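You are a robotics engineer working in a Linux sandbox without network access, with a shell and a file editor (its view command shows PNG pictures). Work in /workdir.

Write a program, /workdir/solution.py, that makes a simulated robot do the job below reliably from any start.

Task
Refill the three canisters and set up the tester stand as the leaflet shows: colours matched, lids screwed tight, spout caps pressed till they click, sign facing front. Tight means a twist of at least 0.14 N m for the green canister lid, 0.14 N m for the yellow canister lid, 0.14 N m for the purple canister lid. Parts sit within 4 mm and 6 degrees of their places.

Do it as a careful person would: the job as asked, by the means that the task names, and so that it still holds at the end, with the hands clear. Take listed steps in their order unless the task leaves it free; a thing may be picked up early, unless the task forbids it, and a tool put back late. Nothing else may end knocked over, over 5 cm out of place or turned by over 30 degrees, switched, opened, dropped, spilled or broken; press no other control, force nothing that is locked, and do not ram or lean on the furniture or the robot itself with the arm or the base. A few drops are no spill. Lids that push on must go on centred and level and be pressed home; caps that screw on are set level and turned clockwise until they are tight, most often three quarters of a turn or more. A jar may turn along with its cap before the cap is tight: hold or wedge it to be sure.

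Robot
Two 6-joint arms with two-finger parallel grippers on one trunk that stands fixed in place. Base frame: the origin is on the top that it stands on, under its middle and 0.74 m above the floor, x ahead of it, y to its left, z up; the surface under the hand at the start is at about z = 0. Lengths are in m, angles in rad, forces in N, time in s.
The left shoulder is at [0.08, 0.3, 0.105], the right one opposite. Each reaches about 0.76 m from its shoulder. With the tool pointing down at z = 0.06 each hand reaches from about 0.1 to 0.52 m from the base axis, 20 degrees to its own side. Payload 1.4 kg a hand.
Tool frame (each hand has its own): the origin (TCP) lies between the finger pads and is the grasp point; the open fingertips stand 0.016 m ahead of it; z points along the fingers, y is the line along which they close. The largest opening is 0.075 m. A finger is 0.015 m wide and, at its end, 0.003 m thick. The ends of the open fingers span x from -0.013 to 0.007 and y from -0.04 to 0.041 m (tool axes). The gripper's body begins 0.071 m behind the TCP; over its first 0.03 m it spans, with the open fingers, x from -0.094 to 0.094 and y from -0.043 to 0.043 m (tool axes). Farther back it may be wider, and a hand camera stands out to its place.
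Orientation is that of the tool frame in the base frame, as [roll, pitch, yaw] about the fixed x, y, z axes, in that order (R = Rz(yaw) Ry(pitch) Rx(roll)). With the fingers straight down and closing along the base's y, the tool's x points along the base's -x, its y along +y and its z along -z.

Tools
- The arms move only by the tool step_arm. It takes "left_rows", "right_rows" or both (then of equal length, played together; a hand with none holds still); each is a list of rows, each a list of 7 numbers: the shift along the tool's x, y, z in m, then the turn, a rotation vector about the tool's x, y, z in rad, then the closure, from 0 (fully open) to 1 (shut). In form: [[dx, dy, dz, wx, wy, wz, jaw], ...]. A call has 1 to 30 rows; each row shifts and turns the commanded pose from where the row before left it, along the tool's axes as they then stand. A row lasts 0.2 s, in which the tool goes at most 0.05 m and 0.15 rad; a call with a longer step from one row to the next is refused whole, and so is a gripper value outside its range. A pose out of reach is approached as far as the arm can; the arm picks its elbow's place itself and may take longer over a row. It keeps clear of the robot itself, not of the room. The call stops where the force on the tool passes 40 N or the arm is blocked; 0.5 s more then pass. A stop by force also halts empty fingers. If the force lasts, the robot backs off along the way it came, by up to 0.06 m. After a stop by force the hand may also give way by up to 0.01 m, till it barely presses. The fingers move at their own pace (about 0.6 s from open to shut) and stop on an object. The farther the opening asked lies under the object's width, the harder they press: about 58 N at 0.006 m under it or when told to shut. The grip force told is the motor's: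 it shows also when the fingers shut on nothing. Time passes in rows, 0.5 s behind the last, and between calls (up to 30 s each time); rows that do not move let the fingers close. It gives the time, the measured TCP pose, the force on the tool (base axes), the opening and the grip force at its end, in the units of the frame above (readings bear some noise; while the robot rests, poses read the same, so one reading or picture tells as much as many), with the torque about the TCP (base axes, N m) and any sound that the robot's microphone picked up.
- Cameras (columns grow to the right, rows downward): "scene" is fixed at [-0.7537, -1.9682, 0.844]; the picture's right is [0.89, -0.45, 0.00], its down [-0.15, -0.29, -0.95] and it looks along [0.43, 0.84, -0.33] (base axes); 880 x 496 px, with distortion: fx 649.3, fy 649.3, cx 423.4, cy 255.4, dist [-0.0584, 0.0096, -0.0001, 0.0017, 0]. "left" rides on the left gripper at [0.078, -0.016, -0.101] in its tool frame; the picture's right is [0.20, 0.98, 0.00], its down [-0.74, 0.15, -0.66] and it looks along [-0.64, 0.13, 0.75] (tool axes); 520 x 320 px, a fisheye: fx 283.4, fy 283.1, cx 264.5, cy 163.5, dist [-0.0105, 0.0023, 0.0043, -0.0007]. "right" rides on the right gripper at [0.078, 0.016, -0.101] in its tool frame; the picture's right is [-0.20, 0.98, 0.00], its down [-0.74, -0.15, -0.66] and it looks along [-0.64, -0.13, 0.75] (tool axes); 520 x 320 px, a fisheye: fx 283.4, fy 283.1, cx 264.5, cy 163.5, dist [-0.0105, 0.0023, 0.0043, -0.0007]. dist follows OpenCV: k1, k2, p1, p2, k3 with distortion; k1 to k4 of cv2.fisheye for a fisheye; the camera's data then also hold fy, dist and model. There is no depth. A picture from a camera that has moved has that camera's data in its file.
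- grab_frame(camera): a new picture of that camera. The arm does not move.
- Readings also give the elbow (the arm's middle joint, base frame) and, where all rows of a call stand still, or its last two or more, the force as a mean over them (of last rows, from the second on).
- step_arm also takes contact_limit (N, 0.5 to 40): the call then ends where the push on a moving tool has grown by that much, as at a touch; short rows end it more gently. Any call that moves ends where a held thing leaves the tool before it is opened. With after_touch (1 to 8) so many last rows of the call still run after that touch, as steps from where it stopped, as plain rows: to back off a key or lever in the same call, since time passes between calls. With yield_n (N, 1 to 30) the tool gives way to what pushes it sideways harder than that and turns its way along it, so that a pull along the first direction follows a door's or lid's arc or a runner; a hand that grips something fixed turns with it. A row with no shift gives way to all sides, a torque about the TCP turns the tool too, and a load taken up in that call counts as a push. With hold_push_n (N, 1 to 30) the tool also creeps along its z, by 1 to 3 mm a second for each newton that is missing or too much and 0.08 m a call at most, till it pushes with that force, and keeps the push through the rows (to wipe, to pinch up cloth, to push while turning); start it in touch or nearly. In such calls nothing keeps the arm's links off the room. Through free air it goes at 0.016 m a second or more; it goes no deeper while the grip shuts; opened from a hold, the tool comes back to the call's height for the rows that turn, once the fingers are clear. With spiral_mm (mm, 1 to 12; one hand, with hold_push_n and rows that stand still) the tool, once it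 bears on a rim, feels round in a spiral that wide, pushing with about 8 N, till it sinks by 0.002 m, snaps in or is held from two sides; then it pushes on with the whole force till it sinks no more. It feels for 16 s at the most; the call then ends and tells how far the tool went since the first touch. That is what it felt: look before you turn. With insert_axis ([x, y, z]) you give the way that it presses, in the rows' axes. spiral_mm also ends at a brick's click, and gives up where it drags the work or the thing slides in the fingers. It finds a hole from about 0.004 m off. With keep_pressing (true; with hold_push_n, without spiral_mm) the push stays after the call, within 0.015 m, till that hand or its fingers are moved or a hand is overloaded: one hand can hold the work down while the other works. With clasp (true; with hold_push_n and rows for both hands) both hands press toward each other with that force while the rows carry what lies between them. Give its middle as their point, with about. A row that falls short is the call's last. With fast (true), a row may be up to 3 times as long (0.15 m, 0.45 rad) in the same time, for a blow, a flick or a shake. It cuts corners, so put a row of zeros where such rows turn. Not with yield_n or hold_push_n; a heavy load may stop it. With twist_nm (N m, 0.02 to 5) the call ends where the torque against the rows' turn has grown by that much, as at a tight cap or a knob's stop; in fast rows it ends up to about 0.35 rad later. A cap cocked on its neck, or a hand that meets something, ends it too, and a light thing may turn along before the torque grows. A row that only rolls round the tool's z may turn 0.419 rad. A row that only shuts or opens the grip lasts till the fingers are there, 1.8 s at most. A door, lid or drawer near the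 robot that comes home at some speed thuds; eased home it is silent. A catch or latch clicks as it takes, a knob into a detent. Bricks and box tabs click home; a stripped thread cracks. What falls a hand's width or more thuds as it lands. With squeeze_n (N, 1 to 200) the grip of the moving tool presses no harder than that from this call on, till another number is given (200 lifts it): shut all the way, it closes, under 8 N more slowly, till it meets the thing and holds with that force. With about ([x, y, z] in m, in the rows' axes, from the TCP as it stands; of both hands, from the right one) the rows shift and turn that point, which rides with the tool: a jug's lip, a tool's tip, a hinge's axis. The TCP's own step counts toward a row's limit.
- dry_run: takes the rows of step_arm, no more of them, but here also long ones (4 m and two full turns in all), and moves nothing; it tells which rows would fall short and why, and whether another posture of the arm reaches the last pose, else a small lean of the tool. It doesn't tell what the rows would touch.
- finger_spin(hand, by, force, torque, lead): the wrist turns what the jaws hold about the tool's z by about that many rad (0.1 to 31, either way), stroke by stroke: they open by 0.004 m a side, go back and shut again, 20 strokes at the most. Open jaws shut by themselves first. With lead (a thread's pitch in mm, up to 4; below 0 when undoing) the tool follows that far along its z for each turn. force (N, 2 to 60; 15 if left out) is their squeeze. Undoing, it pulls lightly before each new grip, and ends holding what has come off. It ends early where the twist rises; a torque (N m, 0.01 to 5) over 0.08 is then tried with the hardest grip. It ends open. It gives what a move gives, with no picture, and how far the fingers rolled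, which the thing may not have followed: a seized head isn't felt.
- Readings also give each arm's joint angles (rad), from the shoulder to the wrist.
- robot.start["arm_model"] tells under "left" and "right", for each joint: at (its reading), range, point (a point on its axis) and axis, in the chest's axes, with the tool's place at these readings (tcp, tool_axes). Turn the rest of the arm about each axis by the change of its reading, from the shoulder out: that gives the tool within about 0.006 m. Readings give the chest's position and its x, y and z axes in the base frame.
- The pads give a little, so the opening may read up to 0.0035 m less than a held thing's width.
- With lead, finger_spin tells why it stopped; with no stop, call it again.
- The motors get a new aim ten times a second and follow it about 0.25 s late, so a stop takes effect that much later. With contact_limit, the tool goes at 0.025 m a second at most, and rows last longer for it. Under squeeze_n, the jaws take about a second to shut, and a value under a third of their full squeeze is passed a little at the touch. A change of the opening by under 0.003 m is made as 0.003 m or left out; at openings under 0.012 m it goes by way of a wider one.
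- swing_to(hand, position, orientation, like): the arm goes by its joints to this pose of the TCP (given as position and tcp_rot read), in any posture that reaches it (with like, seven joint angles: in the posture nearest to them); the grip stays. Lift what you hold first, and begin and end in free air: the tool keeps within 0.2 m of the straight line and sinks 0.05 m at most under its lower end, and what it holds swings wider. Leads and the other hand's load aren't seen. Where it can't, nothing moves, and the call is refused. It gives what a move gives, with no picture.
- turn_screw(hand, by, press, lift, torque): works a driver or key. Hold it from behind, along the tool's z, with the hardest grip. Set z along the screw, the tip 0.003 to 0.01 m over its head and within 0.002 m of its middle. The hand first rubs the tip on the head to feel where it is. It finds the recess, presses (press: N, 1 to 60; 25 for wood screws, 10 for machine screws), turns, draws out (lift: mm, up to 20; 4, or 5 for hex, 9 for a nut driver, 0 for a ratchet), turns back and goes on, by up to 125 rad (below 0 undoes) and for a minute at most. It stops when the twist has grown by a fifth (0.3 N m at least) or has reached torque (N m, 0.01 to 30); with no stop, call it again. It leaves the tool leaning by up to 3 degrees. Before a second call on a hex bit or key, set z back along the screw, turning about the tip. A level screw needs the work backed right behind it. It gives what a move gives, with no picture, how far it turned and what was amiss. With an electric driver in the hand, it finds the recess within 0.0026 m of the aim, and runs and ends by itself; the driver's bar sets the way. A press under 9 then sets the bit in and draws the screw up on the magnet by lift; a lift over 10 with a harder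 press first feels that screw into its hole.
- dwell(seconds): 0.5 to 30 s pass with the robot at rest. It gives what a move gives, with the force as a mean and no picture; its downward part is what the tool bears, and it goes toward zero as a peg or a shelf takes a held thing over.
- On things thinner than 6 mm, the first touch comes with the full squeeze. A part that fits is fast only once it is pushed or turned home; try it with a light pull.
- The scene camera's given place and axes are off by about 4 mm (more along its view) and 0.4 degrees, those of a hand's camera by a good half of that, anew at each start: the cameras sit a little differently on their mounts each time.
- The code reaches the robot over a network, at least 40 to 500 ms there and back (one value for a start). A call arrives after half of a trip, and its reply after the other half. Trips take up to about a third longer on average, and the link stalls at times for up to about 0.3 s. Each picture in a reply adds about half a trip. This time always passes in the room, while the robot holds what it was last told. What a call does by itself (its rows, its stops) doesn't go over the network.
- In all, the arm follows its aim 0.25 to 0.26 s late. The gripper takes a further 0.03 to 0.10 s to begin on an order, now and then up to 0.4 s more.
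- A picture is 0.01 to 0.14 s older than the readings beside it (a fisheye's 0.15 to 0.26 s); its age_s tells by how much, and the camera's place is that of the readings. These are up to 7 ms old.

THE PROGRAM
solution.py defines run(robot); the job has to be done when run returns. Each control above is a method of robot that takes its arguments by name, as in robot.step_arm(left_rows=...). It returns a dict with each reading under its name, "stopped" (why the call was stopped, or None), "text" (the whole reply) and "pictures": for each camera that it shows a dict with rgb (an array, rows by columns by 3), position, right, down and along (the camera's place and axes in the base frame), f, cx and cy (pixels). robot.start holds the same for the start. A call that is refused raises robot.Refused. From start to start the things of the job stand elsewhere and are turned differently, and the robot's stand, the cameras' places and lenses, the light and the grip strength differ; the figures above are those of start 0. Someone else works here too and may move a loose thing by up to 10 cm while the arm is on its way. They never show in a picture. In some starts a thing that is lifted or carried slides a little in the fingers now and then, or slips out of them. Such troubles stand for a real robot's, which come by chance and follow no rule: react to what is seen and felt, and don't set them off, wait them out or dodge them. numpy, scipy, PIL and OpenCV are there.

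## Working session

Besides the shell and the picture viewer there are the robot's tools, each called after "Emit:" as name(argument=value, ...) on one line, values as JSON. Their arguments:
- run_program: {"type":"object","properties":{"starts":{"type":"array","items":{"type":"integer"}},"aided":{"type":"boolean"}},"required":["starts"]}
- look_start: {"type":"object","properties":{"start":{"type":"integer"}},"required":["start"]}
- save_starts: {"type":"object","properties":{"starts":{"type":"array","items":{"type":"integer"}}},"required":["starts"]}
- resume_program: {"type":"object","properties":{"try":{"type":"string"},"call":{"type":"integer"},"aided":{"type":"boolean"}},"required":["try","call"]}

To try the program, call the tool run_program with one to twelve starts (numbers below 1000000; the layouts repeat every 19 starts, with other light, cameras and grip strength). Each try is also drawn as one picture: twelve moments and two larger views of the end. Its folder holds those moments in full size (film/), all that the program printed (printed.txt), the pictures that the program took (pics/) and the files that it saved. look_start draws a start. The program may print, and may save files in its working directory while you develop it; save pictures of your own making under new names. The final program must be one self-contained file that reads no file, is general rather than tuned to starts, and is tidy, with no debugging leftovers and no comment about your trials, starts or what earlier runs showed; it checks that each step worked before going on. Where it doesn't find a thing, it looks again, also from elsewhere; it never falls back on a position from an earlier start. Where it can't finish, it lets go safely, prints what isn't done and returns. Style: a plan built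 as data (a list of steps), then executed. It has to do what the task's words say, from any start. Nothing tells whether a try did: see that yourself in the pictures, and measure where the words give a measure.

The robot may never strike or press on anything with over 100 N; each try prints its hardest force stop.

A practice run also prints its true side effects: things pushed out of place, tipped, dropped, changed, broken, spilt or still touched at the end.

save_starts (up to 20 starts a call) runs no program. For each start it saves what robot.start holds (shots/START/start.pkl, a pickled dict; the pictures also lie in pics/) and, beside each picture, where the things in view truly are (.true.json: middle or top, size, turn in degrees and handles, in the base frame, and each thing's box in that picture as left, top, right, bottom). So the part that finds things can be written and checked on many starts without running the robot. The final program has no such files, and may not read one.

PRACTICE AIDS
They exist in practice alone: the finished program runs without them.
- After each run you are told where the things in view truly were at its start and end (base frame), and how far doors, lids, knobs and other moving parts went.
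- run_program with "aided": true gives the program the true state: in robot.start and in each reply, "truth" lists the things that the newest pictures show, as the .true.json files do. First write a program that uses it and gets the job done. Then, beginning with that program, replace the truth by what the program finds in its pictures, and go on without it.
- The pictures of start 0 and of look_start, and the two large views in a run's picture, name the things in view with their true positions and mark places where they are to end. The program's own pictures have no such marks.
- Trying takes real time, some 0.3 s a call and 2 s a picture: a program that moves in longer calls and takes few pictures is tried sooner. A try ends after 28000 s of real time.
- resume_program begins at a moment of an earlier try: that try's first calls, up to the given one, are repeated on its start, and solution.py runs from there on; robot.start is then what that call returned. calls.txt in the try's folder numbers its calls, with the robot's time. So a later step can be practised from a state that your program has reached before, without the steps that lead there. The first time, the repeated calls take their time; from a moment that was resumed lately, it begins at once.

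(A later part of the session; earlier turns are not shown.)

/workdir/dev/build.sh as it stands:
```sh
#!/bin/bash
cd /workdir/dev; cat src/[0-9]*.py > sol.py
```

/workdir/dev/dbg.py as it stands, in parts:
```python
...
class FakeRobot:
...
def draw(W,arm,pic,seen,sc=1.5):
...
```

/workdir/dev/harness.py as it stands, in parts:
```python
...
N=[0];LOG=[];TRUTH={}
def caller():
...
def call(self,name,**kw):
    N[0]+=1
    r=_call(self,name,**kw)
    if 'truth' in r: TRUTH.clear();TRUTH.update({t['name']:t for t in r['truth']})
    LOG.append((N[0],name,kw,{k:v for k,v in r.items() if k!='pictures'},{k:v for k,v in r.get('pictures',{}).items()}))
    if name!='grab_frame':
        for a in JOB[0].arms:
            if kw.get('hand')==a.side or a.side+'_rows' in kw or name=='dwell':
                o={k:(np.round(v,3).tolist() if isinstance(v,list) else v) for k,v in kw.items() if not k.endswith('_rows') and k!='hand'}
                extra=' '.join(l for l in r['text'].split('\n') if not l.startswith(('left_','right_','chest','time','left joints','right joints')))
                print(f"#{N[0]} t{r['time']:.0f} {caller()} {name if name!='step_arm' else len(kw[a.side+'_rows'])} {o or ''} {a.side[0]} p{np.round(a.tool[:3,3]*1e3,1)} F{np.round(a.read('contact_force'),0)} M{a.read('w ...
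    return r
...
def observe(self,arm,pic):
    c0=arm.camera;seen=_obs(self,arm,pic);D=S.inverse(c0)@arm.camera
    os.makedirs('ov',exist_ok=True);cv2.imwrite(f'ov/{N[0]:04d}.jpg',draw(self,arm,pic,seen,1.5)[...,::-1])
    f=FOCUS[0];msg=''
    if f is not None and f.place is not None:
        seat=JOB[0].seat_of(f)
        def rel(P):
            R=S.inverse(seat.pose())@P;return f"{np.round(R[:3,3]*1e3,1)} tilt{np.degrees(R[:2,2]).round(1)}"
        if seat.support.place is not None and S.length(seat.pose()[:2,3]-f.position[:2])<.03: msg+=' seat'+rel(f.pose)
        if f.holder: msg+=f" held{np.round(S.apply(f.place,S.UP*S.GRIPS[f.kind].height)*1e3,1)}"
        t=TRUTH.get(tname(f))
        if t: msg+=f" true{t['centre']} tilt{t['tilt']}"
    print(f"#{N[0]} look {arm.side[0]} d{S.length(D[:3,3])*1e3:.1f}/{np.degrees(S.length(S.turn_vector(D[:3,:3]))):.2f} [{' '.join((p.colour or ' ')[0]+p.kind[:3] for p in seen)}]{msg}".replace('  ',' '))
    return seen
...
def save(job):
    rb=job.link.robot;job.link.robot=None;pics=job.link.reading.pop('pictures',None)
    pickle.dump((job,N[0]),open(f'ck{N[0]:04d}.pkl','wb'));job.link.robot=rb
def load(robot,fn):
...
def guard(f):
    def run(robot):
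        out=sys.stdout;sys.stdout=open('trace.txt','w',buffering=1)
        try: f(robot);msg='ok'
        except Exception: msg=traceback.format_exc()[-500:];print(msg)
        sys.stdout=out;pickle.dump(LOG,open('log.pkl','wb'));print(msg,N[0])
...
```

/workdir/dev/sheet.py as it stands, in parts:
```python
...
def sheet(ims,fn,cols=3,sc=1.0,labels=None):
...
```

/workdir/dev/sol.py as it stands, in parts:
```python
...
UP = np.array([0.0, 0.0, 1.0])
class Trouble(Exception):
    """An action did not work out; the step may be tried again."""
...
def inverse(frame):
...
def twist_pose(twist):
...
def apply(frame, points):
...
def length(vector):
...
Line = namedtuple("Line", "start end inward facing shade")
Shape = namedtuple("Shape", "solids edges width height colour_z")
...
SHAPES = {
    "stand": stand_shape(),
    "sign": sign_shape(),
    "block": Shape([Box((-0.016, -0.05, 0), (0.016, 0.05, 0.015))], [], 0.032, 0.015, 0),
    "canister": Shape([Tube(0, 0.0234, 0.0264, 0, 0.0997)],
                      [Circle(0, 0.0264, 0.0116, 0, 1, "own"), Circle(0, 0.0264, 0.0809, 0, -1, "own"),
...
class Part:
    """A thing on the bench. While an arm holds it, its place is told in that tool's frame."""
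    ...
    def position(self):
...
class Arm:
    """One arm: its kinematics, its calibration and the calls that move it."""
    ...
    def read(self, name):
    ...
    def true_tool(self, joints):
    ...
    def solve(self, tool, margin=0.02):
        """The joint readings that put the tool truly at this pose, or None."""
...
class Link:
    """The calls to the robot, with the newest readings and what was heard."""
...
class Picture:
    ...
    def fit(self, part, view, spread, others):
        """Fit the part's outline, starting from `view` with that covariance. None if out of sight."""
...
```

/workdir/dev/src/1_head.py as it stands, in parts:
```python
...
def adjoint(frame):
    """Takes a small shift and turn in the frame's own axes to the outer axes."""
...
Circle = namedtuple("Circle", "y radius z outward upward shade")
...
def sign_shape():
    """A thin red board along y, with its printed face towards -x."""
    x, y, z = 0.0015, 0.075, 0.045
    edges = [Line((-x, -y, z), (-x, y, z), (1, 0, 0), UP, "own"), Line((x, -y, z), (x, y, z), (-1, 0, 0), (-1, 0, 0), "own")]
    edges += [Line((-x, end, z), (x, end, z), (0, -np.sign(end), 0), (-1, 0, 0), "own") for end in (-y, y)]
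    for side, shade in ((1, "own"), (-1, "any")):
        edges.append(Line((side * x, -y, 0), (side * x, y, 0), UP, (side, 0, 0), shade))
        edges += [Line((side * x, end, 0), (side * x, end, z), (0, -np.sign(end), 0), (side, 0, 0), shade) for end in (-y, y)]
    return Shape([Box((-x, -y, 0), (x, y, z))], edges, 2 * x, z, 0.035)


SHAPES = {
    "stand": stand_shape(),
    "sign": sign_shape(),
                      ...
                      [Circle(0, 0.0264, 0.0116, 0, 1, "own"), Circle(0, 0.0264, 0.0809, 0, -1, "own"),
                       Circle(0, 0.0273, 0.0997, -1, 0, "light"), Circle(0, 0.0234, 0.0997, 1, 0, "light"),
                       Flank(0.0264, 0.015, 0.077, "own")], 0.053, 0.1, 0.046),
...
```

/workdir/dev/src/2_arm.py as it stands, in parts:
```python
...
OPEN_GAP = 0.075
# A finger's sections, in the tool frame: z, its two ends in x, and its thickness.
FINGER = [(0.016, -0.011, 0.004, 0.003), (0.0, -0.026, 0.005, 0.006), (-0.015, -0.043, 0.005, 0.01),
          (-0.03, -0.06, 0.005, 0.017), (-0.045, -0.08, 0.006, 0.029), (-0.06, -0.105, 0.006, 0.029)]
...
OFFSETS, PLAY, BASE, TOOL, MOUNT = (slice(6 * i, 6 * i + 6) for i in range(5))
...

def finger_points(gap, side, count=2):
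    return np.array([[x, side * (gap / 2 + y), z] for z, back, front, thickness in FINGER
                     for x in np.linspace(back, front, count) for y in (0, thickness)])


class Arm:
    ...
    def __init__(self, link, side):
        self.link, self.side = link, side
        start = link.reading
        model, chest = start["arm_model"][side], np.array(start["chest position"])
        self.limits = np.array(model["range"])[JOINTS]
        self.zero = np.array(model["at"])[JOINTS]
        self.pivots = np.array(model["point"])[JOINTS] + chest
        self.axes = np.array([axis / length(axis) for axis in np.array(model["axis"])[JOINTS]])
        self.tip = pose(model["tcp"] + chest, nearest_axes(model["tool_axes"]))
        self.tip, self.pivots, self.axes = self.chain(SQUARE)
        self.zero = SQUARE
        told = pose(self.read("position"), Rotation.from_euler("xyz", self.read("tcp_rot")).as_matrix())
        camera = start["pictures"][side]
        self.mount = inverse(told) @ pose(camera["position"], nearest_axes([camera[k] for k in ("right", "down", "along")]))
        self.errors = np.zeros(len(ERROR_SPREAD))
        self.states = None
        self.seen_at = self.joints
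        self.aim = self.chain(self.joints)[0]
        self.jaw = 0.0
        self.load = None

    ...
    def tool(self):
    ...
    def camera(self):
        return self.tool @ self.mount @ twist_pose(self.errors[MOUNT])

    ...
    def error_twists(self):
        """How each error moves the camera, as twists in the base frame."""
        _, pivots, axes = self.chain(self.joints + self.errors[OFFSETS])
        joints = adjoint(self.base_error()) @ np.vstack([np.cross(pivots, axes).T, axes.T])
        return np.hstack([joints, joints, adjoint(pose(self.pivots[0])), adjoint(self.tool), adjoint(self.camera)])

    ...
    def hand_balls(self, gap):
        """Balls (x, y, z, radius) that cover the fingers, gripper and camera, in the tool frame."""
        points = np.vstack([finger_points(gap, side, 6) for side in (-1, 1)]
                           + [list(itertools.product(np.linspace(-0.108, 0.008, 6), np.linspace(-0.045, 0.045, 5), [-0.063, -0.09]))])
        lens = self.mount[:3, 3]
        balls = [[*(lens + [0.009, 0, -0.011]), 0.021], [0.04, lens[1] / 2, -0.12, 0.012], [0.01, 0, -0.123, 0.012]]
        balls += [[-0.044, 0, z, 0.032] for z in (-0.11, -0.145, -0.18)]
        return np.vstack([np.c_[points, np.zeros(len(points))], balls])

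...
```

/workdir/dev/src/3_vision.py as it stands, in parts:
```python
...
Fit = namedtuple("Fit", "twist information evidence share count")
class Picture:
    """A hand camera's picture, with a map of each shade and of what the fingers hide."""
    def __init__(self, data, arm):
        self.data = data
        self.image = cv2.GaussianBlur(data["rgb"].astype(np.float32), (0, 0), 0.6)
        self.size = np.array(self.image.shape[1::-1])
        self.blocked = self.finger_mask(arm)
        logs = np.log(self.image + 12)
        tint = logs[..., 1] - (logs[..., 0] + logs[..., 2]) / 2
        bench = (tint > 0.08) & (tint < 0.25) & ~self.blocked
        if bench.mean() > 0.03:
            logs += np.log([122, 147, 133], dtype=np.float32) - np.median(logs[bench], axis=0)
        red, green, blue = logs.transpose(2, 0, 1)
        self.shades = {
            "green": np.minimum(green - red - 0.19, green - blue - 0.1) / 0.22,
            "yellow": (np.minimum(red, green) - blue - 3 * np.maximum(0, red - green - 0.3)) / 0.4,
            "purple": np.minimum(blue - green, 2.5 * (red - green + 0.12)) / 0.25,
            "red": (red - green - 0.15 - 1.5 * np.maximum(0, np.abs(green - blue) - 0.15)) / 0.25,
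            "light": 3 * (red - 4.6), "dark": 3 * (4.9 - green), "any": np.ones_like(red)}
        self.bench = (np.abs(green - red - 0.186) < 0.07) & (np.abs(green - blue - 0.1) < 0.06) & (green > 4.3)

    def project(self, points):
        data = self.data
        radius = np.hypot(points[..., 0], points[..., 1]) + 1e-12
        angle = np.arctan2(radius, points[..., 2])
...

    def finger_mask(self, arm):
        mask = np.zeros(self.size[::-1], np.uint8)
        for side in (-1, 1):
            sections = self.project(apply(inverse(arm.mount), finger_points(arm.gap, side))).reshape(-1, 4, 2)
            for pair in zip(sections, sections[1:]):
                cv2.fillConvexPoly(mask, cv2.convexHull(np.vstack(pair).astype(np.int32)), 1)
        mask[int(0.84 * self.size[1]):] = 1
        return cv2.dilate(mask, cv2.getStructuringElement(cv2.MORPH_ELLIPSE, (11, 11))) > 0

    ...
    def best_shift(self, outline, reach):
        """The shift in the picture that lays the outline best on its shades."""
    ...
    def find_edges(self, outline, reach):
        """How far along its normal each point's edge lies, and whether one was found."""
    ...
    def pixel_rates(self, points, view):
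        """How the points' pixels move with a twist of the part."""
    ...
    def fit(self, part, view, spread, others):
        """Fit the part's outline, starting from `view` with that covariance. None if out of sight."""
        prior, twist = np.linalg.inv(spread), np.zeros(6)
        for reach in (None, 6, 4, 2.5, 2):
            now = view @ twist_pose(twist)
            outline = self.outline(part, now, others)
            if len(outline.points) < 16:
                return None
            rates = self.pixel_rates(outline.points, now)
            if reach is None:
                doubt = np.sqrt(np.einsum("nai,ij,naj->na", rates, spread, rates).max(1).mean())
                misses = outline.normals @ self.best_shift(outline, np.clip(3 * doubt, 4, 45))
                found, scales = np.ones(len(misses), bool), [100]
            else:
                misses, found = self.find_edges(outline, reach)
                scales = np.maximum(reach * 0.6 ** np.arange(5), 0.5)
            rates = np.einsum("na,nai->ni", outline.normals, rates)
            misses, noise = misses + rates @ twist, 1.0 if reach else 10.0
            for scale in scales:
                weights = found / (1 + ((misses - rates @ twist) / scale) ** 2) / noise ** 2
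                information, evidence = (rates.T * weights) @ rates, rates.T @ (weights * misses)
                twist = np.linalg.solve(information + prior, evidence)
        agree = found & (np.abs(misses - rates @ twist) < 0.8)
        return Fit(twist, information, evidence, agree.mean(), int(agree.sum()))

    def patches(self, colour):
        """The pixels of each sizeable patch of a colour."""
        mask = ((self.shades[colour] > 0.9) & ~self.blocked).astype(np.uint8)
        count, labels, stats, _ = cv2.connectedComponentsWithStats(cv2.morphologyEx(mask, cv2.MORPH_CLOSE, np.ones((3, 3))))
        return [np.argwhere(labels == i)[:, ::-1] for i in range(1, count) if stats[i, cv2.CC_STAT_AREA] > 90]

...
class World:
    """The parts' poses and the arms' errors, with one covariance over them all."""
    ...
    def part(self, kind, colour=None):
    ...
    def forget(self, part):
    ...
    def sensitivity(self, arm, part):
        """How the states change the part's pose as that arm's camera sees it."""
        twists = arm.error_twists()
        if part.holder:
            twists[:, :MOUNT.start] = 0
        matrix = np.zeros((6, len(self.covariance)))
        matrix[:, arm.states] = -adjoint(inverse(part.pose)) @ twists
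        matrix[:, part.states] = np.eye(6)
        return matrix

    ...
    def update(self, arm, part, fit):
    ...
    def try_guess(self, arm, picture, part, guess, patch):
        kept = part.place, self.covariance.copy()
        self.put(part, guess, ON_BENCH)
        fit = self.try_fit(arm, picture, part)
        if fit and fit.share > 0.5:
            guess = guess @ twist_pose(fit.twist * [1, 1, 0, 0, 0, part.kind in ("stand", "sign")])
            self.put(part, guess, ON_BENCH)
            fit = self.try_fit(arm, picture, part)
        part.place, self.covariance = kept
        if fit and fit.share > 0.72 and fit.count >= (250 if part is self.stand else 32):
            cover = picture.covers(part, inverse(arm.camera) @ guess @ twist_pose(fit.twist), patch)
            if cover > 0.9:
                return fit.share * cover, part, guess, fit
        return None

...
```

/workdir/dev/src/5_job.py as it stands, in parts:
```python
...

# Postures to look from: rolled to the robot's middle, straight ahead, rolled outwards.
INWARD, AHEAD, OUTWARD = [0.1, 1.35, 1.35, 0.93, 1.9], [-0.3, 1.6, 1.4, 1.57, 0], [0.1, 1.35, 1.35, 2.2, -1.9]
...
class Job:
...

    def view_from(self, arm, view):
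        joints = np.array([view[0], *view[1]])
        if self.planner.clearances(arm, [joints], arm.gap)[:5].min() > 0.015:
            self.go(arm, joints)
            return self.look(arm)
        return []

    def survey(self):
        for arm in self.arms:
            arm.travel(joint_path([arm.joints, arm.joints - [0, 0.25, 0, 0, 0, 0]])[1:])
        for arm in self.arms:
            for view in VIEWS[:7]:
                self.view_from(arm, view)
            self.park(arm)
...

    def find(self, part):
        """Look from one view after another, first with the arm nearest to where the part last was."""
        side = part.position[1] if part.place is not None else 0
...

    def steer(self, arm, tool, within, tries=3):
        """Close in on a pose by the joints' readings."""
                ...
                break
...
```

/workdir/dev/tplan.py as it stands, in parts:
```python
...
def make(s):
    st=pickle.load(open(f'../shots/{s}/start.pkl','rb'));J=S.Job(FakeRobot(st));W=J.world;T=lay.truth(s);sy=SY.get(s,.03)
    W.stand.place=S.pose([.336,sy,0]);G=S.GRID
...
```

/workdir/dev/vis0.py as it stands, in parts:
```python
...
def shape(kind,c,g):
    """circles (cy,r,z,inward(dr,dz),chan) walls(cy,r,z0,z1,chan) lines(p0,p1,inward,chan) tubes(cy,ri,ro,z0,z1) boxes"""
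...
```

```bash
cd /workdir/dev; python3 - <<'E'
p='src/3_vision.py';s=open(p).read()
old=s[s.index("        prior, twist = np.linalg.inv(spread)"):s.index("    def patches")]
new='''        prior, twist = np.linalg.inv(spread), np.zeros(6)
        grain = max(1.0, 0.2 / length(apply(view, UP * part.shape.colour_z)))
        for reach in (None, 6, 4, 2.5, 2):
            now = view @ twist_pose(twist)
            outline = self.outline(part, now, others)
            if len(outline.points) < 16:
                return None
            rates = self.pixel_rates(outline.points, now)
            if reach is None:
                doubt = np.sqrt(np.einsum("nai,ij,naj->na", rates, spread, rates).max(1).mean())
                misses = outline.normals @ self.best_shift(outline, np.clip(3 * doubt, 4, 45))
                found, scales, noise = np.ones(len(misses), bool), [100], 10.0
            else:
                misses, found = self.find_edges(outline, np.round(reach * grain))
                scales, noise = grain * np.maximum(reach * 0.6 ** np.arange(5), 0.5), grain
            rates = np.einsum("na,nai->ni", outline.normals, rates)
            misses = misses + rates @ twist
            for scale in scales:
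                weights = found / (1 + ((misses - rates @ twist) / scale) ** 2) / noise ** 2
                information, evidence = (rates.T * weights) @ rates, rates.T @ (weights * misses)
                twist = np.linalg.solve(information + prior, evidence)
        agree = found & (np.abs(misses - rates @ twist) < 0.8 * grain)
        return Fit(twist, information, evidence, agree.mean(), int(agree.sum()))

'''
s=s.replace(old,new);open(p,'w').write(s)
p='src/5_job.py';s=open(p).read()
old=s[s.index("# Postures to look from"):s.index("TRIES")]
new='''# Postures to look from, but for the first joint: rolled to the robot's middle, straight ahead, rolled outwards.
INWARD, AHEAD, OUTWARD = [-0.3, 1.45, 1.4, 1.2, 1.9], [-0.1, 1.55, 1.45, 1.57, 0], [-0.3, 1.45, 1.4, 1.95, -1.9]
SURVEY = [[0, *INWARD], [0.55, *INWARD], [-0.8, *INWARD], [-0.6, *AHEAD], [0, *AHEAD], [0.6, *AHEAD], [0.8, *OUTWARD], [-0.4, *OUTWARD]]
SEARCH = [[heading, *rest] for rest in (AHEAD, INWARD, OUTWARD) for heading in np.arange(-1.2, 1.3, 0.4)]
'''
s=s.replace(old,new)
s=s.replace('''    def view_from(self, arm, view):
        joints = np.array([view[0], *view[1]])
''','''    def view_from(self, arm, joints):
        joints = np.array(joints)
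''').replace("VIEWS[:7]","SURVEY")
old=s[s.index('        """Look from one view after'):s.index("    def steer")]
new='''        """Look from one view after another, beginning with those that face where the part last was."""
        last = part.position if part.place is not None else np.array([0.3, 0, 0])
        self.world.forget(part)

        def remoteness(view):
            camera = view[0].true_tool(np.array(view[1])) @ view[0].mount
            return length(camera[:3, 3] - camera[:3, 2] * camera[2, 3] / camera[2, 2] - last)

        for arm, joints in sorted(itertools.product(self.arms, SEARCH), key=remoteness):
            if part in self.view_from(arm, joints):
                return
        raise Trouble(f"the {part.name} is nowhere to be seen")

'''
s=s.replace(old,new);open(p,'w').write(s)
p='harness.py';s=open(p).read()
s=s.replace("    c0=arm.camera;seen","    os.makedirs('snap',exist_ok=True);pickle.dump((self,arm,pic.data,dict(TRUTH)),open(f'snap/{N[0]:04d}.pkl','wb'))\n    c0=arm.camera;seen")
s=s.replace("{k:v for k,v in r.get('pictures',{}).items()}))","None))")
s=s.replace('''    rb=job.link.robot;job.link.robot=None;pics=job.link.reading.pop('pictures',None)
    pickle.dump((job,N[0]),open(f'ck{N[0]:04d}.pkl','wb'));job.link.robot=rb''','''    pickle.dump((job,N[0]),open(f'ck{N[0]:04d}.pkl','wb'))''')
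s=s.replace("N=[0];","S.Link.__getstate__=lambda s:{**s.__dict__,'robot':None,'reading':{k:v for k,v in s.reading.items() if k!='pictures'}}\nN=[0];")
s=s.replace("msg=traceback.format_exc()[-500:];print(msg)","print(traceback.format_exc()[-700:]);msg=traceback.format_exc()[-120:]")
s=s.replace("f\"#{N[0]} t{r['time']:.0f} {caller()}","f\"#{N[0]} {caller()}").replace("[-34:]","[-22:]")
open(p,'w').write(s)
E
./build.sh
cat > rs.py <<'E'
"""replay snapshots: rs.py RUN n n n"""
from dbg import *
import sys,glob
def snap(run,n):
    d=glob.glob(f'/workdir/runs/{run}*')[0];W,arm,data,T=pickle.load(open(f'{d}/snap/{int(n):04d}.pkl','rb'))
    for p in W.parts:p.shape=S.SHAPES[p.kind]
    return W,arm,S.Picture(data,arm),T
def verbose():
    tf=S.World.try_fit
    def try_fit(self,arm,pic,part):
        f=tf(self,arm,pic,part)
        if f:print('   ',part.name,part.position.round(3),round(f.share,2),f.count,(f.twist*[1e3,1e3,1e3,57,57,57]).round(1))
        return f
    S.World.try_fit=try_fit
if __name__=='__main__':
    ims=[];verbose()
    for n in sys.argv[2:]:
        W,arm,pic,T=snap(sys.argv[1],n);print(n);seen=W.observe(arm,pic);print([p.name for p in seen]);ims.append(draw(W,arm,pic,seen,1.5 if len(sys.argv)>3 else 3))
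    sheet(ims,'../pics/a.png',min(2,len(ims)),1,sys.argv[2:])
E
cat > t4.py <<'E'
from rs import *
L=pickle.load(open('../runs/008_start5/log.pkl','rb'));st=pickle.load(open('../shots/5/start.pkl','rb'))
J=S.Job(FakeRobot(st));W=J.world
for n,name,kw,r,pics in L:
    J.link.reading.update(r)
    if name=='grab_frame':
        a=J.arms[kw['camera']=='right'];pic=S.Picture(pics[a.side],a)
        if n in(4,6,82):
            tf=S.World.try_fit;verbose();print(n);seen=W.observe(a,pic);S.World.try_fit=tf
            if n==82:sheet([draw(W,a,pic,seen,3)],'../pics/a.png',1)
        else:W.observe(a,pic)
E
python3 t4.py
```

```text
4
    stand [0.386 0.019 0.   ] 0.75 108 [-26.9   8.7   7.    0.3  -1.5   2. ]
    stand [0.359 0.028 0.   ] 0.85 123 [-1.8  2.7  9.4  0.3 -2.3  0.5]
    stand [0.367 0.021 0.   ] 0.53 68 [-7.5  6.9 -0.5  3.5 -1.6 13.8]
    stand [0.361 0.029 0.   ] 0.86 125 [-3.9  1.2  9.4  0.3 -2.3  0.1]
    stand [0.405 0.021 0.   ] 0.62 90 [-39.2   5.9  -1.7  -0.7  -1.7  -9.4]
    stand [0.366 0.019 0.   ] 0.86 124 [-7.6 11.5  9.2  0.2 -2.3  0.4]
    green lid [0.392 0.109 0.   ] 0.59 13 [-20.   -0.6   0.1   0.8  -0.7  -0.4]
    green lid [0.372 0.109 0.   ] 0.59 10 [ 2.1  3.9 -5.6  0.7  0.5  0.1]
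    green canister [0.379 0.12  0.   ] 0.14 18 [ -6.2  -2.8 -12.9  -1.1   2.4   0.1]
    green roll [0.385 0.115 0.   ] 0.39 23 [-17.9  11.3  -8.7  -0.6   1.8   0.1]
    green cap [0.394 0.108 0.   ] 0.5 9 [-13.1 -17.1  -0.4  -0.3   0.3  -0.5]
    stand [0.31  0.379 0.   ] 0.26 48 [ 10.5   6.  -11.   -0.7  -0.4   4.8]
    stand [0.291 0.381 0.   ] 0.33 46 [ 6.9  5.2 -9.3 -1.1 -1.9  3.1]
    stand [0.329 0.381 0.   ] 0.21 52 [ 3.1  3.7 -8.6 -1.3 -0.5  0.2]
    green lid [0.314 0.48  0.   ] 0.98 62 [-6.1 -7.  10.1  0.  -2.3  0.2]
    green lid [0.308 0.472 0.   ] 0.98 62 [ 0.   0.  10.  -0.  -2.3  0.2]
    green canister [0.307 0.469 0.   ] 0.12 19 [12.1 12.4 -8.2  0.5 -0.5  0. ]
    green roll [0.311 0.474 0.   ] 0.36 35 [  6.   -3.8 -18.4  -1.    2.7  -0.2]
    stand [0.419 0.239 0.   ] 0.11 56 [ 2.6 -1.   1.7 -0.3  0.2 -1.4]
    stand [0.4   0.241 0.   ] 0.07 40 [23.1  8.8 28.1 -3.3 -3.6 -2. ]
    stand [0.438 0.241 0.   ] 0.12 69 [-2.9 -2.5  8.3 -1.4  0.9 -2.2]
    green canister [0.412 0.333 0.   ] 0.83 137 [ 3.6  3.3 -1.6  0.5  0.1  0. ]
    green canister [0.415 0.336 0.   ] 0.82 136 [-0.  -0.  -1.6  0.5  0.1 -0. ]
    green roll [0.419 0.334 0.   ] 0.42 48 [-16.   -4.8   5.7  -1.2   0.    0.1]
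    stand [0.373 0.017 0.   ] 0.85 123 [-23.7  10.2   1.7  -0.3  -0.1   2.3]
    stand [0.349 0.027 0.   ] 0.84 122 [ 0.  -0.   1.6 -0.3 -0.1  0. ]
    stand [0.373 0.017 0.   ] 0.78 28 [-53.9   2.4  -0.2   0.   -0.   -4.5]
    stand [0.32 0.03 0.  ] 0.51 63 [24.8  2.6  2.5 -0.4 -0.  15.6]
    stand [0.373 0.017 0.   ] 0.58 86 [-19.4  10.4  -2.2   0.2  -0.2  -8. ]
    stand [0.352 0.023 0.   ] 0.86 126 [-2.3  3.9  1.6 -0.3 -0.  -1.1]
    yellow canister [0.364 0.029 0.   ] 0.11 14 [-14.1   5.4   0.1   0.   -0.1  -0.2]
    yellow roll [0.37  0.021 0.   ] 0.83 95 [70.5 14.5  0.5  0.  -0.2  1.6]
    yellow roll [0.44  0.035 0.   ] 0.83 96 [ 0.1  0.1  0.5  0.1 -0.3 -0. ]
    stand [0.442 0.033 0.   ] 0.09 35 [-41.4  15.1  -2.5   0.4   0.    2.1]
    stand [0.442 0.033 0.   ] 0.09 19 [-86.   24.2  -1.    0.1   0.1  -2.6]
    stand [0.442 0.033 0.   ] 0.48 70 [-88.3  10.1  -6.4   1.1  -0.   -8.6]
    yellow lid [0.45  0.025 0.   ] 0.3 27 [  7.7 -12.6   0.3  -0.1   0.1  -0.1]
    yellow canister [0.429 0.045 0.   ] 0.19 31 [ 15.4 -17.1   1.9  -0.2   0.1   0. ]
    yellow roll [0.438 0.037 0.   ] 0.84 98 [ 2.6 -1.6  0.6  0.1 -0.3 -0. ]
    yellow roll [0.44  0.035 0.   ] 0.82 95 [ 0.1 -0.1  0.5  0.1 -0.3 -0. ]
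    stand [0.418 0.428 0.   ] 0.03 14 [-13.3  51.5   0.5   0.1  -0.1  -6.5]
    stand [0.418 0.428 0.   ] 0.09 45 [33.4 30.6 -0.   0.  -0.  -2.6]
    stand [0.418 0.428 0.   ] 0.09 40 [-8.3  8.  -0.2 -0.   0.1  7.5]
    yellow lid [0.425 0.432 0.   ] 0.54 49 [-1.2 -0.9  0.2  0.1 -0.1 -0. ]
    yellow lid [0.424 0.431 0.   ] 0.57 51 [ 0.1  0.1  0.3  0.1 -0.1 -0. ]
    yellow canister [0.409 0.423 0.   ] 0.83 136 [ 1.4  1.  -0.4 -0.2  0.1 -0. ]
    yellow canister [0.411 0.424 0.   ] 0.84 137 [-0.  -0.  -0.4 -0.2  0.1 -0. ]
    stand [0.369 0.019 0.   ] 0.84 122 [-20.4   8.1   1.1  -0.2  -0.    2.3]
    stand [0.349 0.027 0.   ] 0.85 124 [ 0.1 -0.1  1.  -0.2 -0.  -0. ]
    stand [0.388 0.017 0.   ] 0.84 123 [-40.2   1.9   0.9  -0.2  -0.   13.7]
    stand [0.349 0.027 0.   ] 0.84 122 [-0.1  0.1  1.  -0.2 -0.   0. ]
    stand [0.35  0.017 0.   ] 0.7 80 [-3.1  7.5 -0.8  0.2 -0.1 -6. ]
    stand [0.346 0.024 0.   ] 0.83 120 [ 3.3  2.8  1.  -0.2  0.  -3.1]
    purple lid [ 0.375 -0.086  0.   ] 0.55 28 [-9.6  2.7 -0.3  0.  -0.1 -0.2]
    purple lid [ 0.365 -0.083  0.   ] 0.51 26 [-0.   0.1 -0.3  0.  -0.1 -0. ]
    purple canister [ 0.359 -0.057  0.   ] 0.2 9 [-11.    8.   -0.   -0.    0.   -0.2]
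    purple roll [ 0.365 -0.068  0.   ] 0.35 19 [-10.7  16.9  -0.1   0.   -0.   -0.1]
    stand [0.338 0.429 0.   ] 0.06 10 [-29.3 -43.7   0.   -0.    0.    3.4]
    stand [0.357 0.427 0.   ] 0.06 19 [-14.2 -11.9  -0.1   0.   -0.   -3.2]
    stand [0.319 0.427 0.   ] 0.1 24 [-21.4  -2.7  -0.    0.   -0.   -0.7]
    purple lid [0.343 0.335 0.   ] 1.0 26 [-17.3  -5.7   0.    0.   -0.   -0. ]
    purple lid [0.326 0.33  0.   ] 1.0 26 [-0.  0.  0.  0. -0. -0.]
    purple canister [0.338 0.334 0.   ] 0.18 11 [-41.4 -13.6   0.1   0.    0.   -0. ]
    purple roll [0.342 0.335 0.   ] 0.16 8 [-20.  -15.    0.1   0.    0.   -0.1]
    purple cap [0.345 0.336 0.   ] 0.42 13 [-1.  -4.9  0.   0.   0.  -0. ]
    stand [0.469 0.273 0.   ] 0.05 22 [-36.1 -25.7  -0.1   0.    0.   -8.5]
    stand [0.488 0.271 0.   ] 0.06 28 [49.8 -4.7 -0.1  0.1 -0.   0.5]
    stand [0.45  0.271 0.   ] 0.09 39 [ 42.4 -20.8   0.1  -0.   -0.   -1.6]
    purple lid [0.477 0.175 0.   ] 0.42 38 [-3.3  0.6 -0.   0.   0.  -0. ]
    purple canister [0.457 0.182 0.   ] 0.71 118 [ 2.3 -0.3 -0.3 -0.   0.1  0. ]
    purple canister [0.459 0.182 0.   ] 0.72 120 [-0.   0.  -0.2 -0.   0.1  0. ]
    purple roll [0.465 0.179 0.   ] 0.37 43 [-15.8   4.4   0.1   0.    0.1  -0. ]
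6
    green canister [ 0.415  0.335 -0.   ] 0.88 30 [-4.2  2.8 -0.6  0.4  0.6  0.3]
    yellow roll [0.438 0.035 0.   ] 0.77 81 [-4.8  2.4 -1.8 -0.3  0.5  0.3]
    stand [ 0.176 -0.219  0.   ] 0.12 47 [ -4.8 -20.7  -0.3  -0.1  -0.2   0.1]
    stand [ 0.157 -0.217  0.   ] 0.09 44 [  0.4 -19.6   1.7  -0.2   0.1   0.3]
    stand [ 0.195 -0.217  0.   ] 0.13 47 [-20.  -20.   -2.1   0.1  -0.3  -3.8]
    green lid [ 0.171 -0.13   0.   ] 0.3 27 [ -4.1 -16.5  -0.5   0.   -0.1  -0. ]
    green roll [ 0.176 -0.123  0.   ] 0.87 100 [-2.2 -2.8  1.   0.1  0.1  0. ]
    green roll [ 0.174 -0.125  0.   ] 0.87 100 [-0.  -0.   0.9  0.1  0.1  0.1]
    green cap [ 0.169 -0.132  0.   ] 0.56 40 [-0.9 -1.2 -1.   0.1 -0.1  0. ]
    green cap [ 0.168 -0.133  0.   ] 0.61 43 [ 0.1  0.1 -0.8  0.1 -0.1  0. ]
    stand [0.349 0.033 0.   ] 0.92 479 [-10.8  -3.5   0.9   0.6   0.    1.2]
    stand [0.338 0.03  0.   ] 0.92 480 [ 0.  -0.   0.9  0.6  0.  -0. ]
    stand [0.33  0.035 0.   ] 0.35 186 [21.5 -1.8 -0.   0.2 -0.2  5. ]
    stand [0.368 0.035 0.   ] 0.82 428 [-30.3   0.5   0.4   0.5  -0.  -10. ]
    stand [0.338 0.029 0.   ] 0.92 481 [ 0.2  0.2  0.9  0.6  0.  -0.2]
    green lid [0.348 0.127 0.   ] 0.34 19 [-10.1  -4.    0.2  -0.    0.   -0.1]
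    green cap [0.347 0.127 0.   ] 0.32 17 [ 5.9 -1.3  0.  -0.   0.   0. ]
    yellow lid [ 0.304 -0.163  0.   ] 0.24 10 [ -6.3 -17.4   0.   -0.    0.   -0.2]
    yellow canister [ 0.308 -0.149  0.   ] 0.33 7 [  6.3 -21.    0.    0.    0.    0. ]
    yellow cap [ 0.303 -0.165  0.   ] 0.96 51 [-0.1 -1.4  0.1 -0.   0.  -0. ]
    yellow cap [ 0.303 -0.167  0.   ] 0.96 51 [ 0.  -0.   0.1 -0.   0.  -0. ]
    yellow lid [0.535 0.062 0.   ] 0.09 8 [18.   9.6  0.  -0.  -0.   0.2]
    yellow canister [0.536 0.061 0.   ] 0.13 21 [  3.  -16.3   0.1   0.1  -0.   -0.1]
    yellow lid [0.186 0.055 0.   ] 0.13 11 [17.4 17.6 -0.1 -0.  -0.   0.1]
    yellow canister [0.191 0.058 0.   ] 0.08 13 [-13.4  20.5  -0.   -0.    0.   -0.1]
    sign [0.172 0.053 0.005] 0.68 45 [-3.2  1.6 -0.1  0.   0.   0.4]
    sign [0.169 0.056 0.005] 0.68 45 [ 0.  -0.  -0.1  0.   0.   0. ]
82
    stand [0.333 0.031 0.   ] 0.77 284 [ 1.6  0.  -0.1  0.2 -0.3  0.1]
    green canister [ 0.409  0.336 -0.001] 0.64 91 [-0.9  1.4 -0.1 -0.1  0.4  0.1]
    yellow canister [ 0.407  0.425 -0.   ] 0.63 69 [ 0.1  0.4  0.  -0.4  0.  -0. ]
    yellow roll [ 0.423  0.038 -0.   ] 0.69 24 [-0.  -0.1  0.3 -0.  -0.1 -0. ]
    green cap [ 0.374 -0.164  0.   ] 0.87 52 [ 0.  -0.1  0.7 -0.1 -0.  -0. ]
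    purple canister [0.337 0.318 0.   ] 0.07 8 [-6.3  8.6 -0.   0.   0.   0. ]
    purple roll [0.337 0.315 0.   ] 0.01 1 [-0.3 -2.2  0.   0.  -0.  -0. ]
```

View /workdir/pics/a.png

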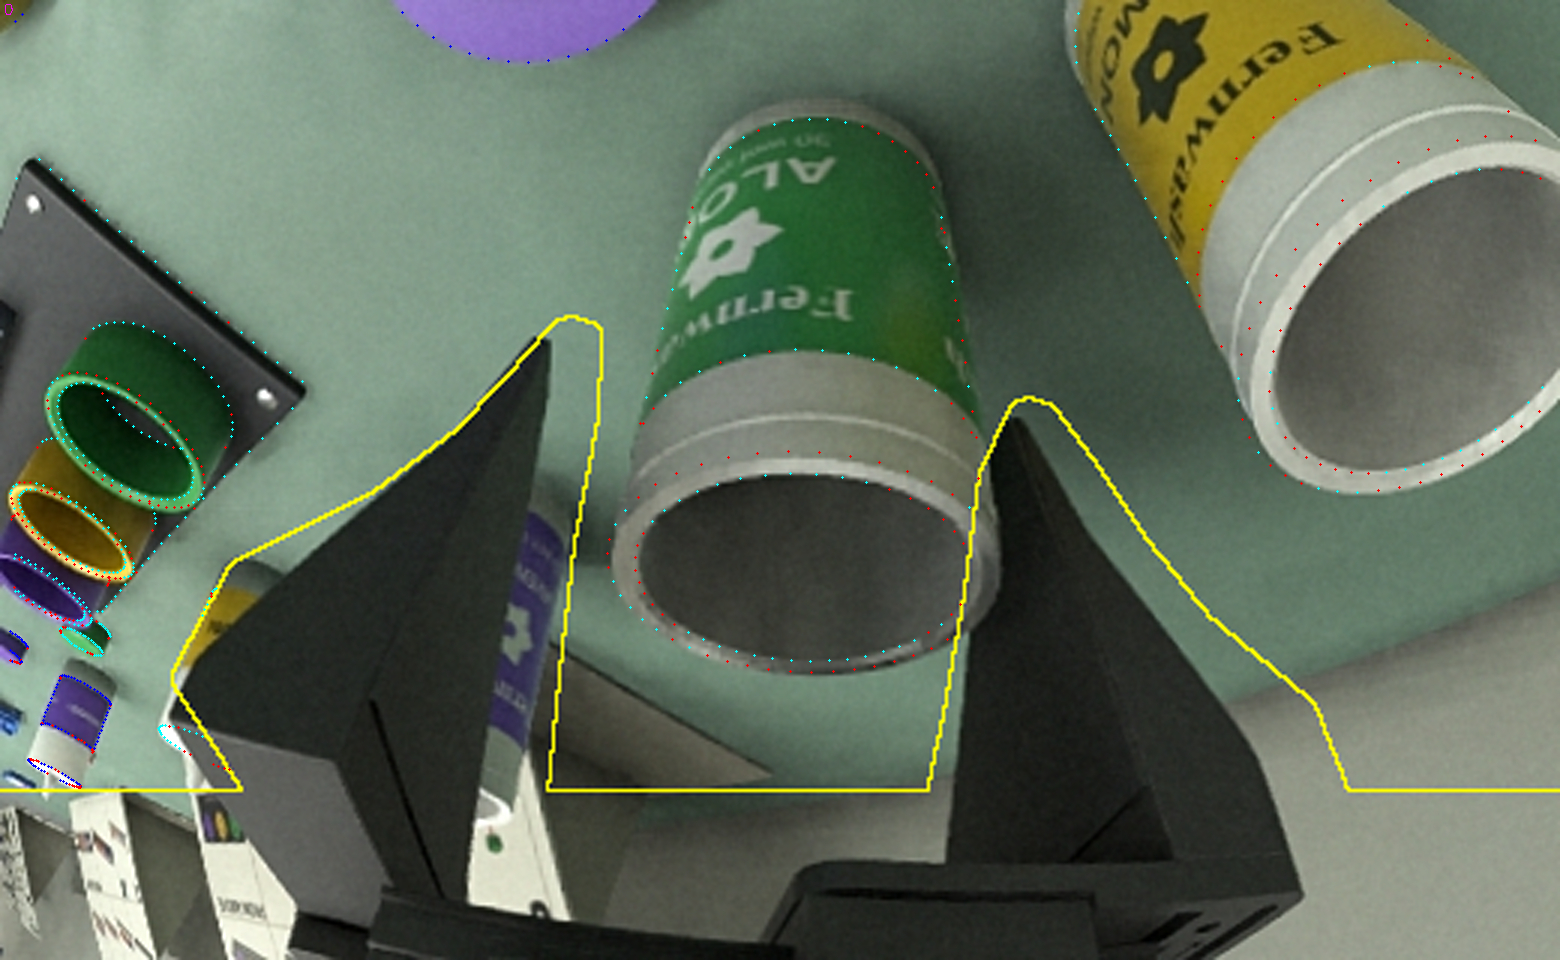

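```bash
cd /workdir/dev; cat > fing.py <<'E'
from dbg import *
from scipy.optimize import least_squares
D=[]
for s in range(19):
    st=pickle.load(open(f'../shots/{s}/start.pkl','rb'));link=S.Link(FakeRobot(st))
    for side in('left','right'):
        a=S.Arm(link,side);pic=S.Picture(st['pictures'][side],a);pic.blocked[:]=False;D.append((a,pic))
def shape(p):
    E=[]
    for sd in(-1,1):
        E.append(S.Line((p[0],sd*.0375,.012),(p[1],sd*.0375,-.03),(1,0,0),(0,-sd,0),'dark'))
        E.append(S.Line((p[2],sd*(.0375+p[3]),.012),(p[4],sd*(.0375+p[5]),-.005),(0,-sd,0),(1,0,0),'dark'))
        E.append(S.Line((p[6],sd*(.0375+p[7]),-.012),(p[8],sd*(.0375+p[9]),-.04),(0,-sd,0),(1,0,0),'dark'))
    return S.Shape([],E,0,0,0)
part=S.Part('cap','x');p=np.array([-.013,-.06,.004,.004,.005,.007,.005,.009,.006,.025])
SP=np.diag(np.repeat([.002,.003],3)**2)
ims=[]
for it in range(6):
    H=np.diag(np.ones(len(p))/.004**2);g=np.zeros(len(p));sh=[];tw=[]
    for a,pic in D:
        part.shape=shape(p);v=S.inverse(a.mount);f=pic.fit(part,v,SP,[]);sh.append(f.share);tw.append(f.twist);v=v@S.twist_pose(f.twist)
        o=pic.outline(part,v,[]);d,ok=pic.find_edges(o,6 if it<3 else 3)
        Jp=[]
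        for k in range(len(p)):
            q=p.copy();q[k]+=1e-6;part.shape=shape(q);o2=pic.outline(part,v,[])
            Jp.append(((o2.pixels-o.pixels)*o.normals).sum(1)/1e-6 if len(o2.pixels)==len(o.pixels) else 0*d)
        Jp=np.array(Jp).T;Jt=np.einsum('na,nai->ni',o.normals,pic.pixel_rates(o.points,v));w=ok/(1+(d/(3 if it<3 else .7))**2)
        r=d+Jt@f.twist;C=np.diag(1/np.maximum(w,1e-6))+Jt@SP@Jt.T;Ci=np.linalg.inv(C);H+=Jp.T@Ci@Jp;g+=Jp.T@Ci@r
        if it==5 and len(ims)<6:
            im=cv2.resize(pic.data['rgb'],None,fx=2,fy=2)
            for u,k,e in zip(o.pixels,ok,d):cv2.circle(im,tuple(np.round((u+.5)*2-.5).astype(int).tolist()),2,(0,255,255) if k and abs(e)<.8 else (255,0,0),-1)
            ims.append(im[180:600,150:900])
    p+=np.linalg.solve(H,g);print(it,(p*1e3).round(1),np.round(np.percentile(sh,[0,20,50]),2))
tw=np.array(tw)*[1e3,1e3,1e3,57,57,57];print(tw[0::2].mean(0),tw[1::2].mean(0),tw.std(0),sep='\n')
sheet(ims,'../pics/a.png',2)
E
python3 fing.py
```

```text
0 [ -9.2 -43.9   4.8   3.8   5.2   6.5   4.5   8.6   2.7  24.8] [0.2  0.27 0.33]
1 [ -8.9 -39.    7.    2.5   7.1   5.4   8.    4.9   5.5  20.1] [0.53 0.69 0.77]
2 [ -8.8 -38.8   7.6   2.    7.4   5.2   7.8   5.8   7.8  17.3] [0.61 0.89 0.92]
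3 [ -8.8 -38.9   7.6   2.1   7.5   5.1   7.7   5.9   7.9  17.3] [0.61 0.89 0.96]
4 [ -8.8 -38.9   7.6   2.1   7.5   5.1   7.7   5.9   7.8  17.3] [0.66 0.89 0.97]
5 [ -8.8 -38.9   7.5   2.1   7.5   5.1   7.7   5.9   7.8  17.4] [0.52 0.89 0.95]
[-0.347  -0.6822  0.8354 -0.0036  0.0002  0.0114]
[ 0.3809  0.1798 -0.9413  0.0252  0.0005 -0.0112]
[2.0364 1.9266 1.92   0.029  0.0055 0.0187]
```

View /workdir/pics/a.png

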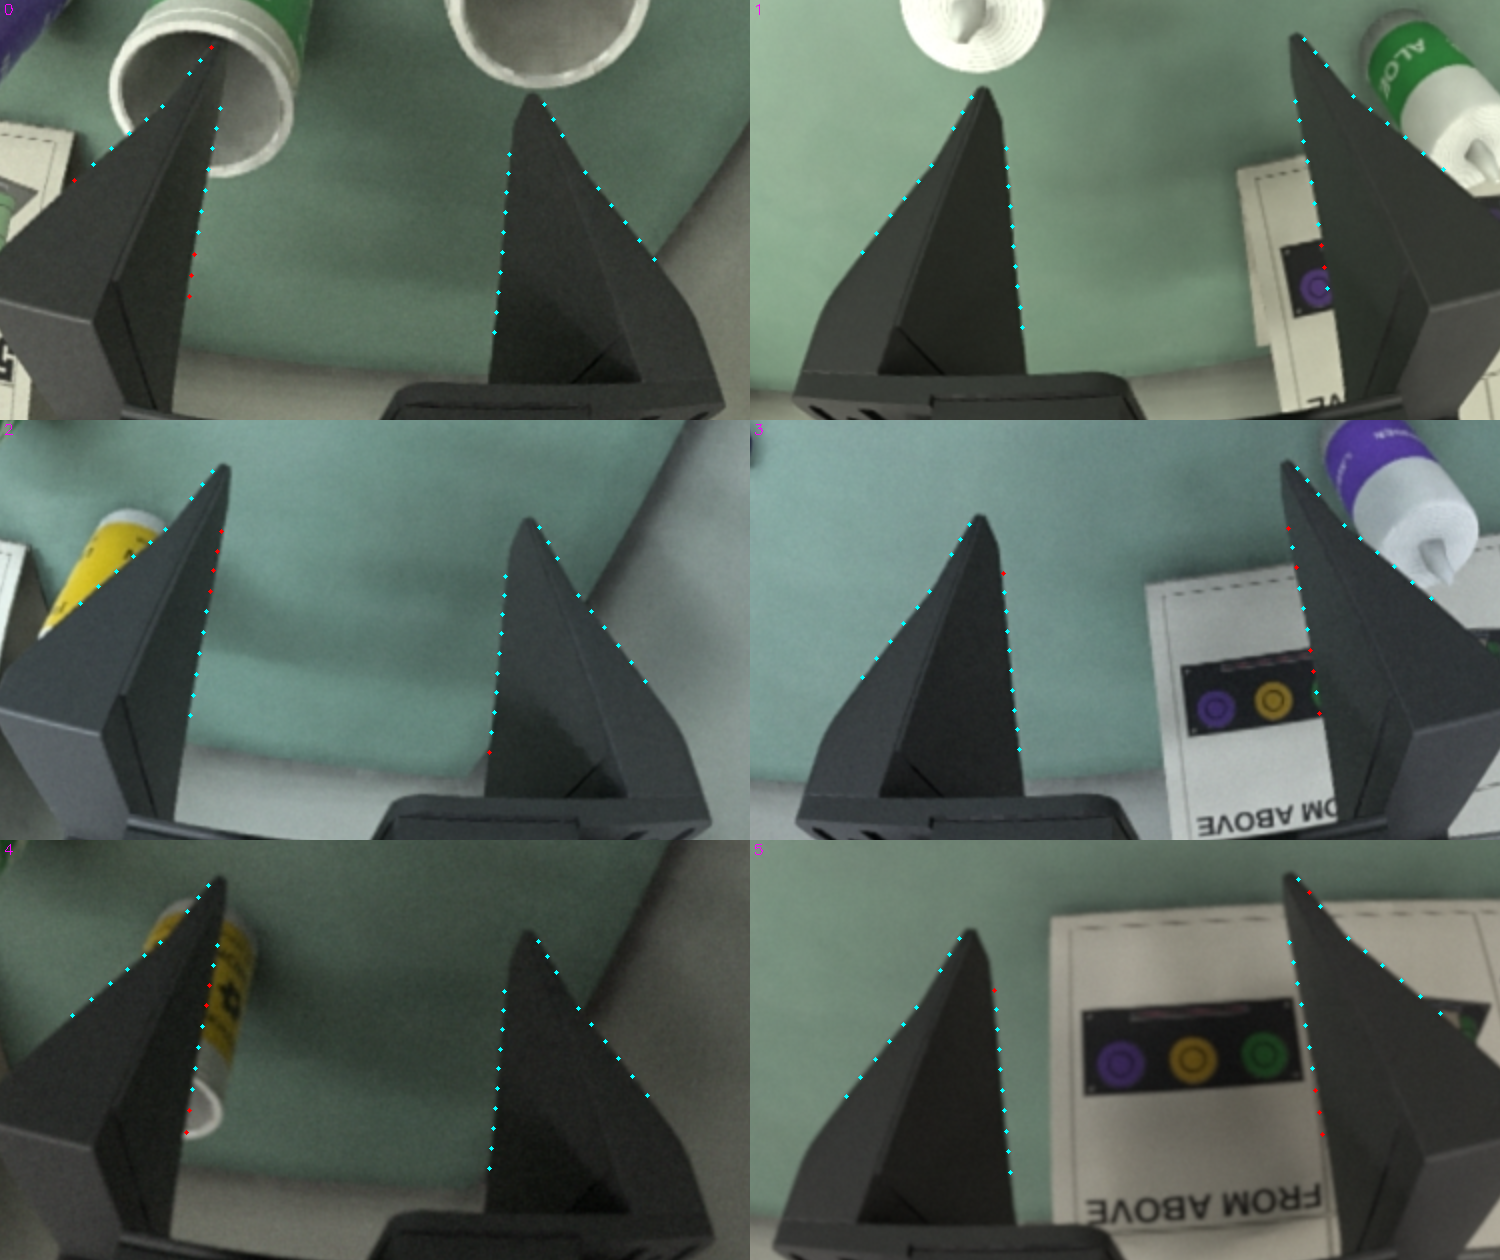

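```bash
cd /workdir/dev; python3 - <<'E'
p='src/1_head.py';s=open(p).read()
s=s.replace('''SHAPES = {
''','''def fingers_shape():
    """The edges of the open fingers that their own camera sees, in the tool frame."""
    edges = []
    for side in (-1, 1):
        edges.append(Line((-0.0088, side * 0.0375, 0.012), (-0.0389, side * 0.0375, -0.03), (1, 0, 0), (1, 0, 0), "dark"))
        edges += [Line((0.0076, side * y0, z0), (0.0076, side * y1, z1), (0, -side, 0), (1, 0, 0), "dark")
                  for y0, z0, y1, z1 in ((0.0396, 0.012, 0.0426, -0.005), (0.0434, -0.012, 0.0549, -0.04))]
    return Shape([], edges, 0, 0, 0.1)


SHAPES = {
    "fingers": fingers_shape(),
''')
s=s.replace('''        edges.append(Line((side * x, -y, 0), (side * x, y, 0), UP, (side, 0, 0), shade))
        edges += [Line((side * x, end, 0), (side * x, end, z), (0, -np.sign(end), 0), (side, 0, 0), shade) for end in (-y, y)]
''','''        for end in (-y, y):
            edges += [Line((side * x, 0.7 * end, 0), (side * x, end, 0), UP, (side, 0, 0), shade),
                      Line((side * x, end, 0), (side * x, end, z), (0, -np.sign(end), 0), (side, 0, 0), shade)]
''')
s=s.replace('Circle(0, 0.0273, 0.0997, -1, 0, "light"), Circle(0, 0.0234, 0.0997, 1, 0, "light")','Circle(0, 0.0267, 0.0997, -1, 0, "light"), Circle(0, 0.0236, 0.0997, 1, 0, "light")')
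open(p,'w').write(s)
p='src/2_arm.py';s=open(p).read()
old=s[s.index("FINGER = ["):s.index("def finger_points")]
new='''FINGER = [(0.016, -0.007, 0.0075, 0.003), (0.0, -0.018, 0.0075, 0.005), (-0.015, -0.029, 0.008, 0.008),
          (-0.03, -0.041, 0.008, 0.014), (-0.045, -0.062, 0.008, 0.023), (-0.06, -0.095, 0.008, 0.029)]
PAD = np.array([-0.001, 0.0, 0.008])
# An arm's errors: joint offsets, play in the joints, and the poses of its base and its tool.
OFFSETS, PLAY, BASE, TOOL = (slice(6 * i, 6 * i + 6) for i in range(4))
PLAY_SPREAD = 0.0022
ERROR_SPREAD = np.repeat([0.025, PLAY_SPREAD, 0.007, 0.015, 0.005, 0.01], [6, 6, 3, 3, 3, 3])


'''
s=s.replace(old,new).replace("return self.tool @ self.mount @ twist_pose(self.errors[MOUNT])","return self.tool @ self.mount").replace("adjoint(self.tool), adjoint(self.camera)])","adjoint(self.tool)])").replace("How each error moves the camera","How each error moves the hand")
s=s.replace("        self.errors = np.zeros(len(ERROR_SPREAD))\n","        self.mount_checked = False\n        self.errors = np.zeros(len(ERROR_SPREAD))\n")
s=s.replace("np.linspace(-0.108, 0.008, 6)","np.linspace(-0.098, 0.01, 6)")
open(p,'w').write(s)
p='src/3_vision.py';s=open(p).read()
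s=s.replace('''        self.blocked = self.finger_mask(arm)
''','''        self.blocked = np.zeros(self.size[::-1], bool)
''').replace('''(tint < 0.25) & ~self.blocked''','''(tint < 0.25)''')
s=s.replace('''(green > 4.3)
''','''(green > 4.3)
        if not arm.mount_checked and arm.gap > OPEN_GAP - 0.001:
            self.check_mount(arm)
        self.blocked = self.finger_mask(arm)
''')
s=s.replace('''    def finger_mask(self''','''    def check_mount(self, arm):
        """Correct the camera's place on the hand by where it sees the open fingers."""
        fit = self.fit(Part("fingers"), inverse(arm.mount), np.diag(np.repeat([0.0025, 0.003], 3) ** 2), [])
        if fit and fit.share > 0.85:
            arm.mount, arm.mount_checked = inverse(twist_pose(fit.twist)) @ arm.mount, True

    def finger_mask(self''')
s=s.replace('''        twists = arm.error_twists()
        if part.holder:
            twists[:, :MOUNT.start] = 0
        matrix = np.zeros((6, len(self.covariance)))
        matrix[:, arm.states] = -adjoint(inverse(part.pose)) @ twists
''','''        matrix = np.zeros((6, len(self.covariance)))
        if not part.holder:
            matrix[:, arm.states] = -adjoint(inverse(part.pose)) @ arm.error_twists()
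''')
s=s.replace("if fit and fit.share > 0.72 and","if fit and fit.share > (0.7 if part.place is None else 0.78) and")
s=s.replace("(11, 11)","(9, 9)")
open(p,'w').write(s)
E
./build.sh
```

```text
(no output)
```

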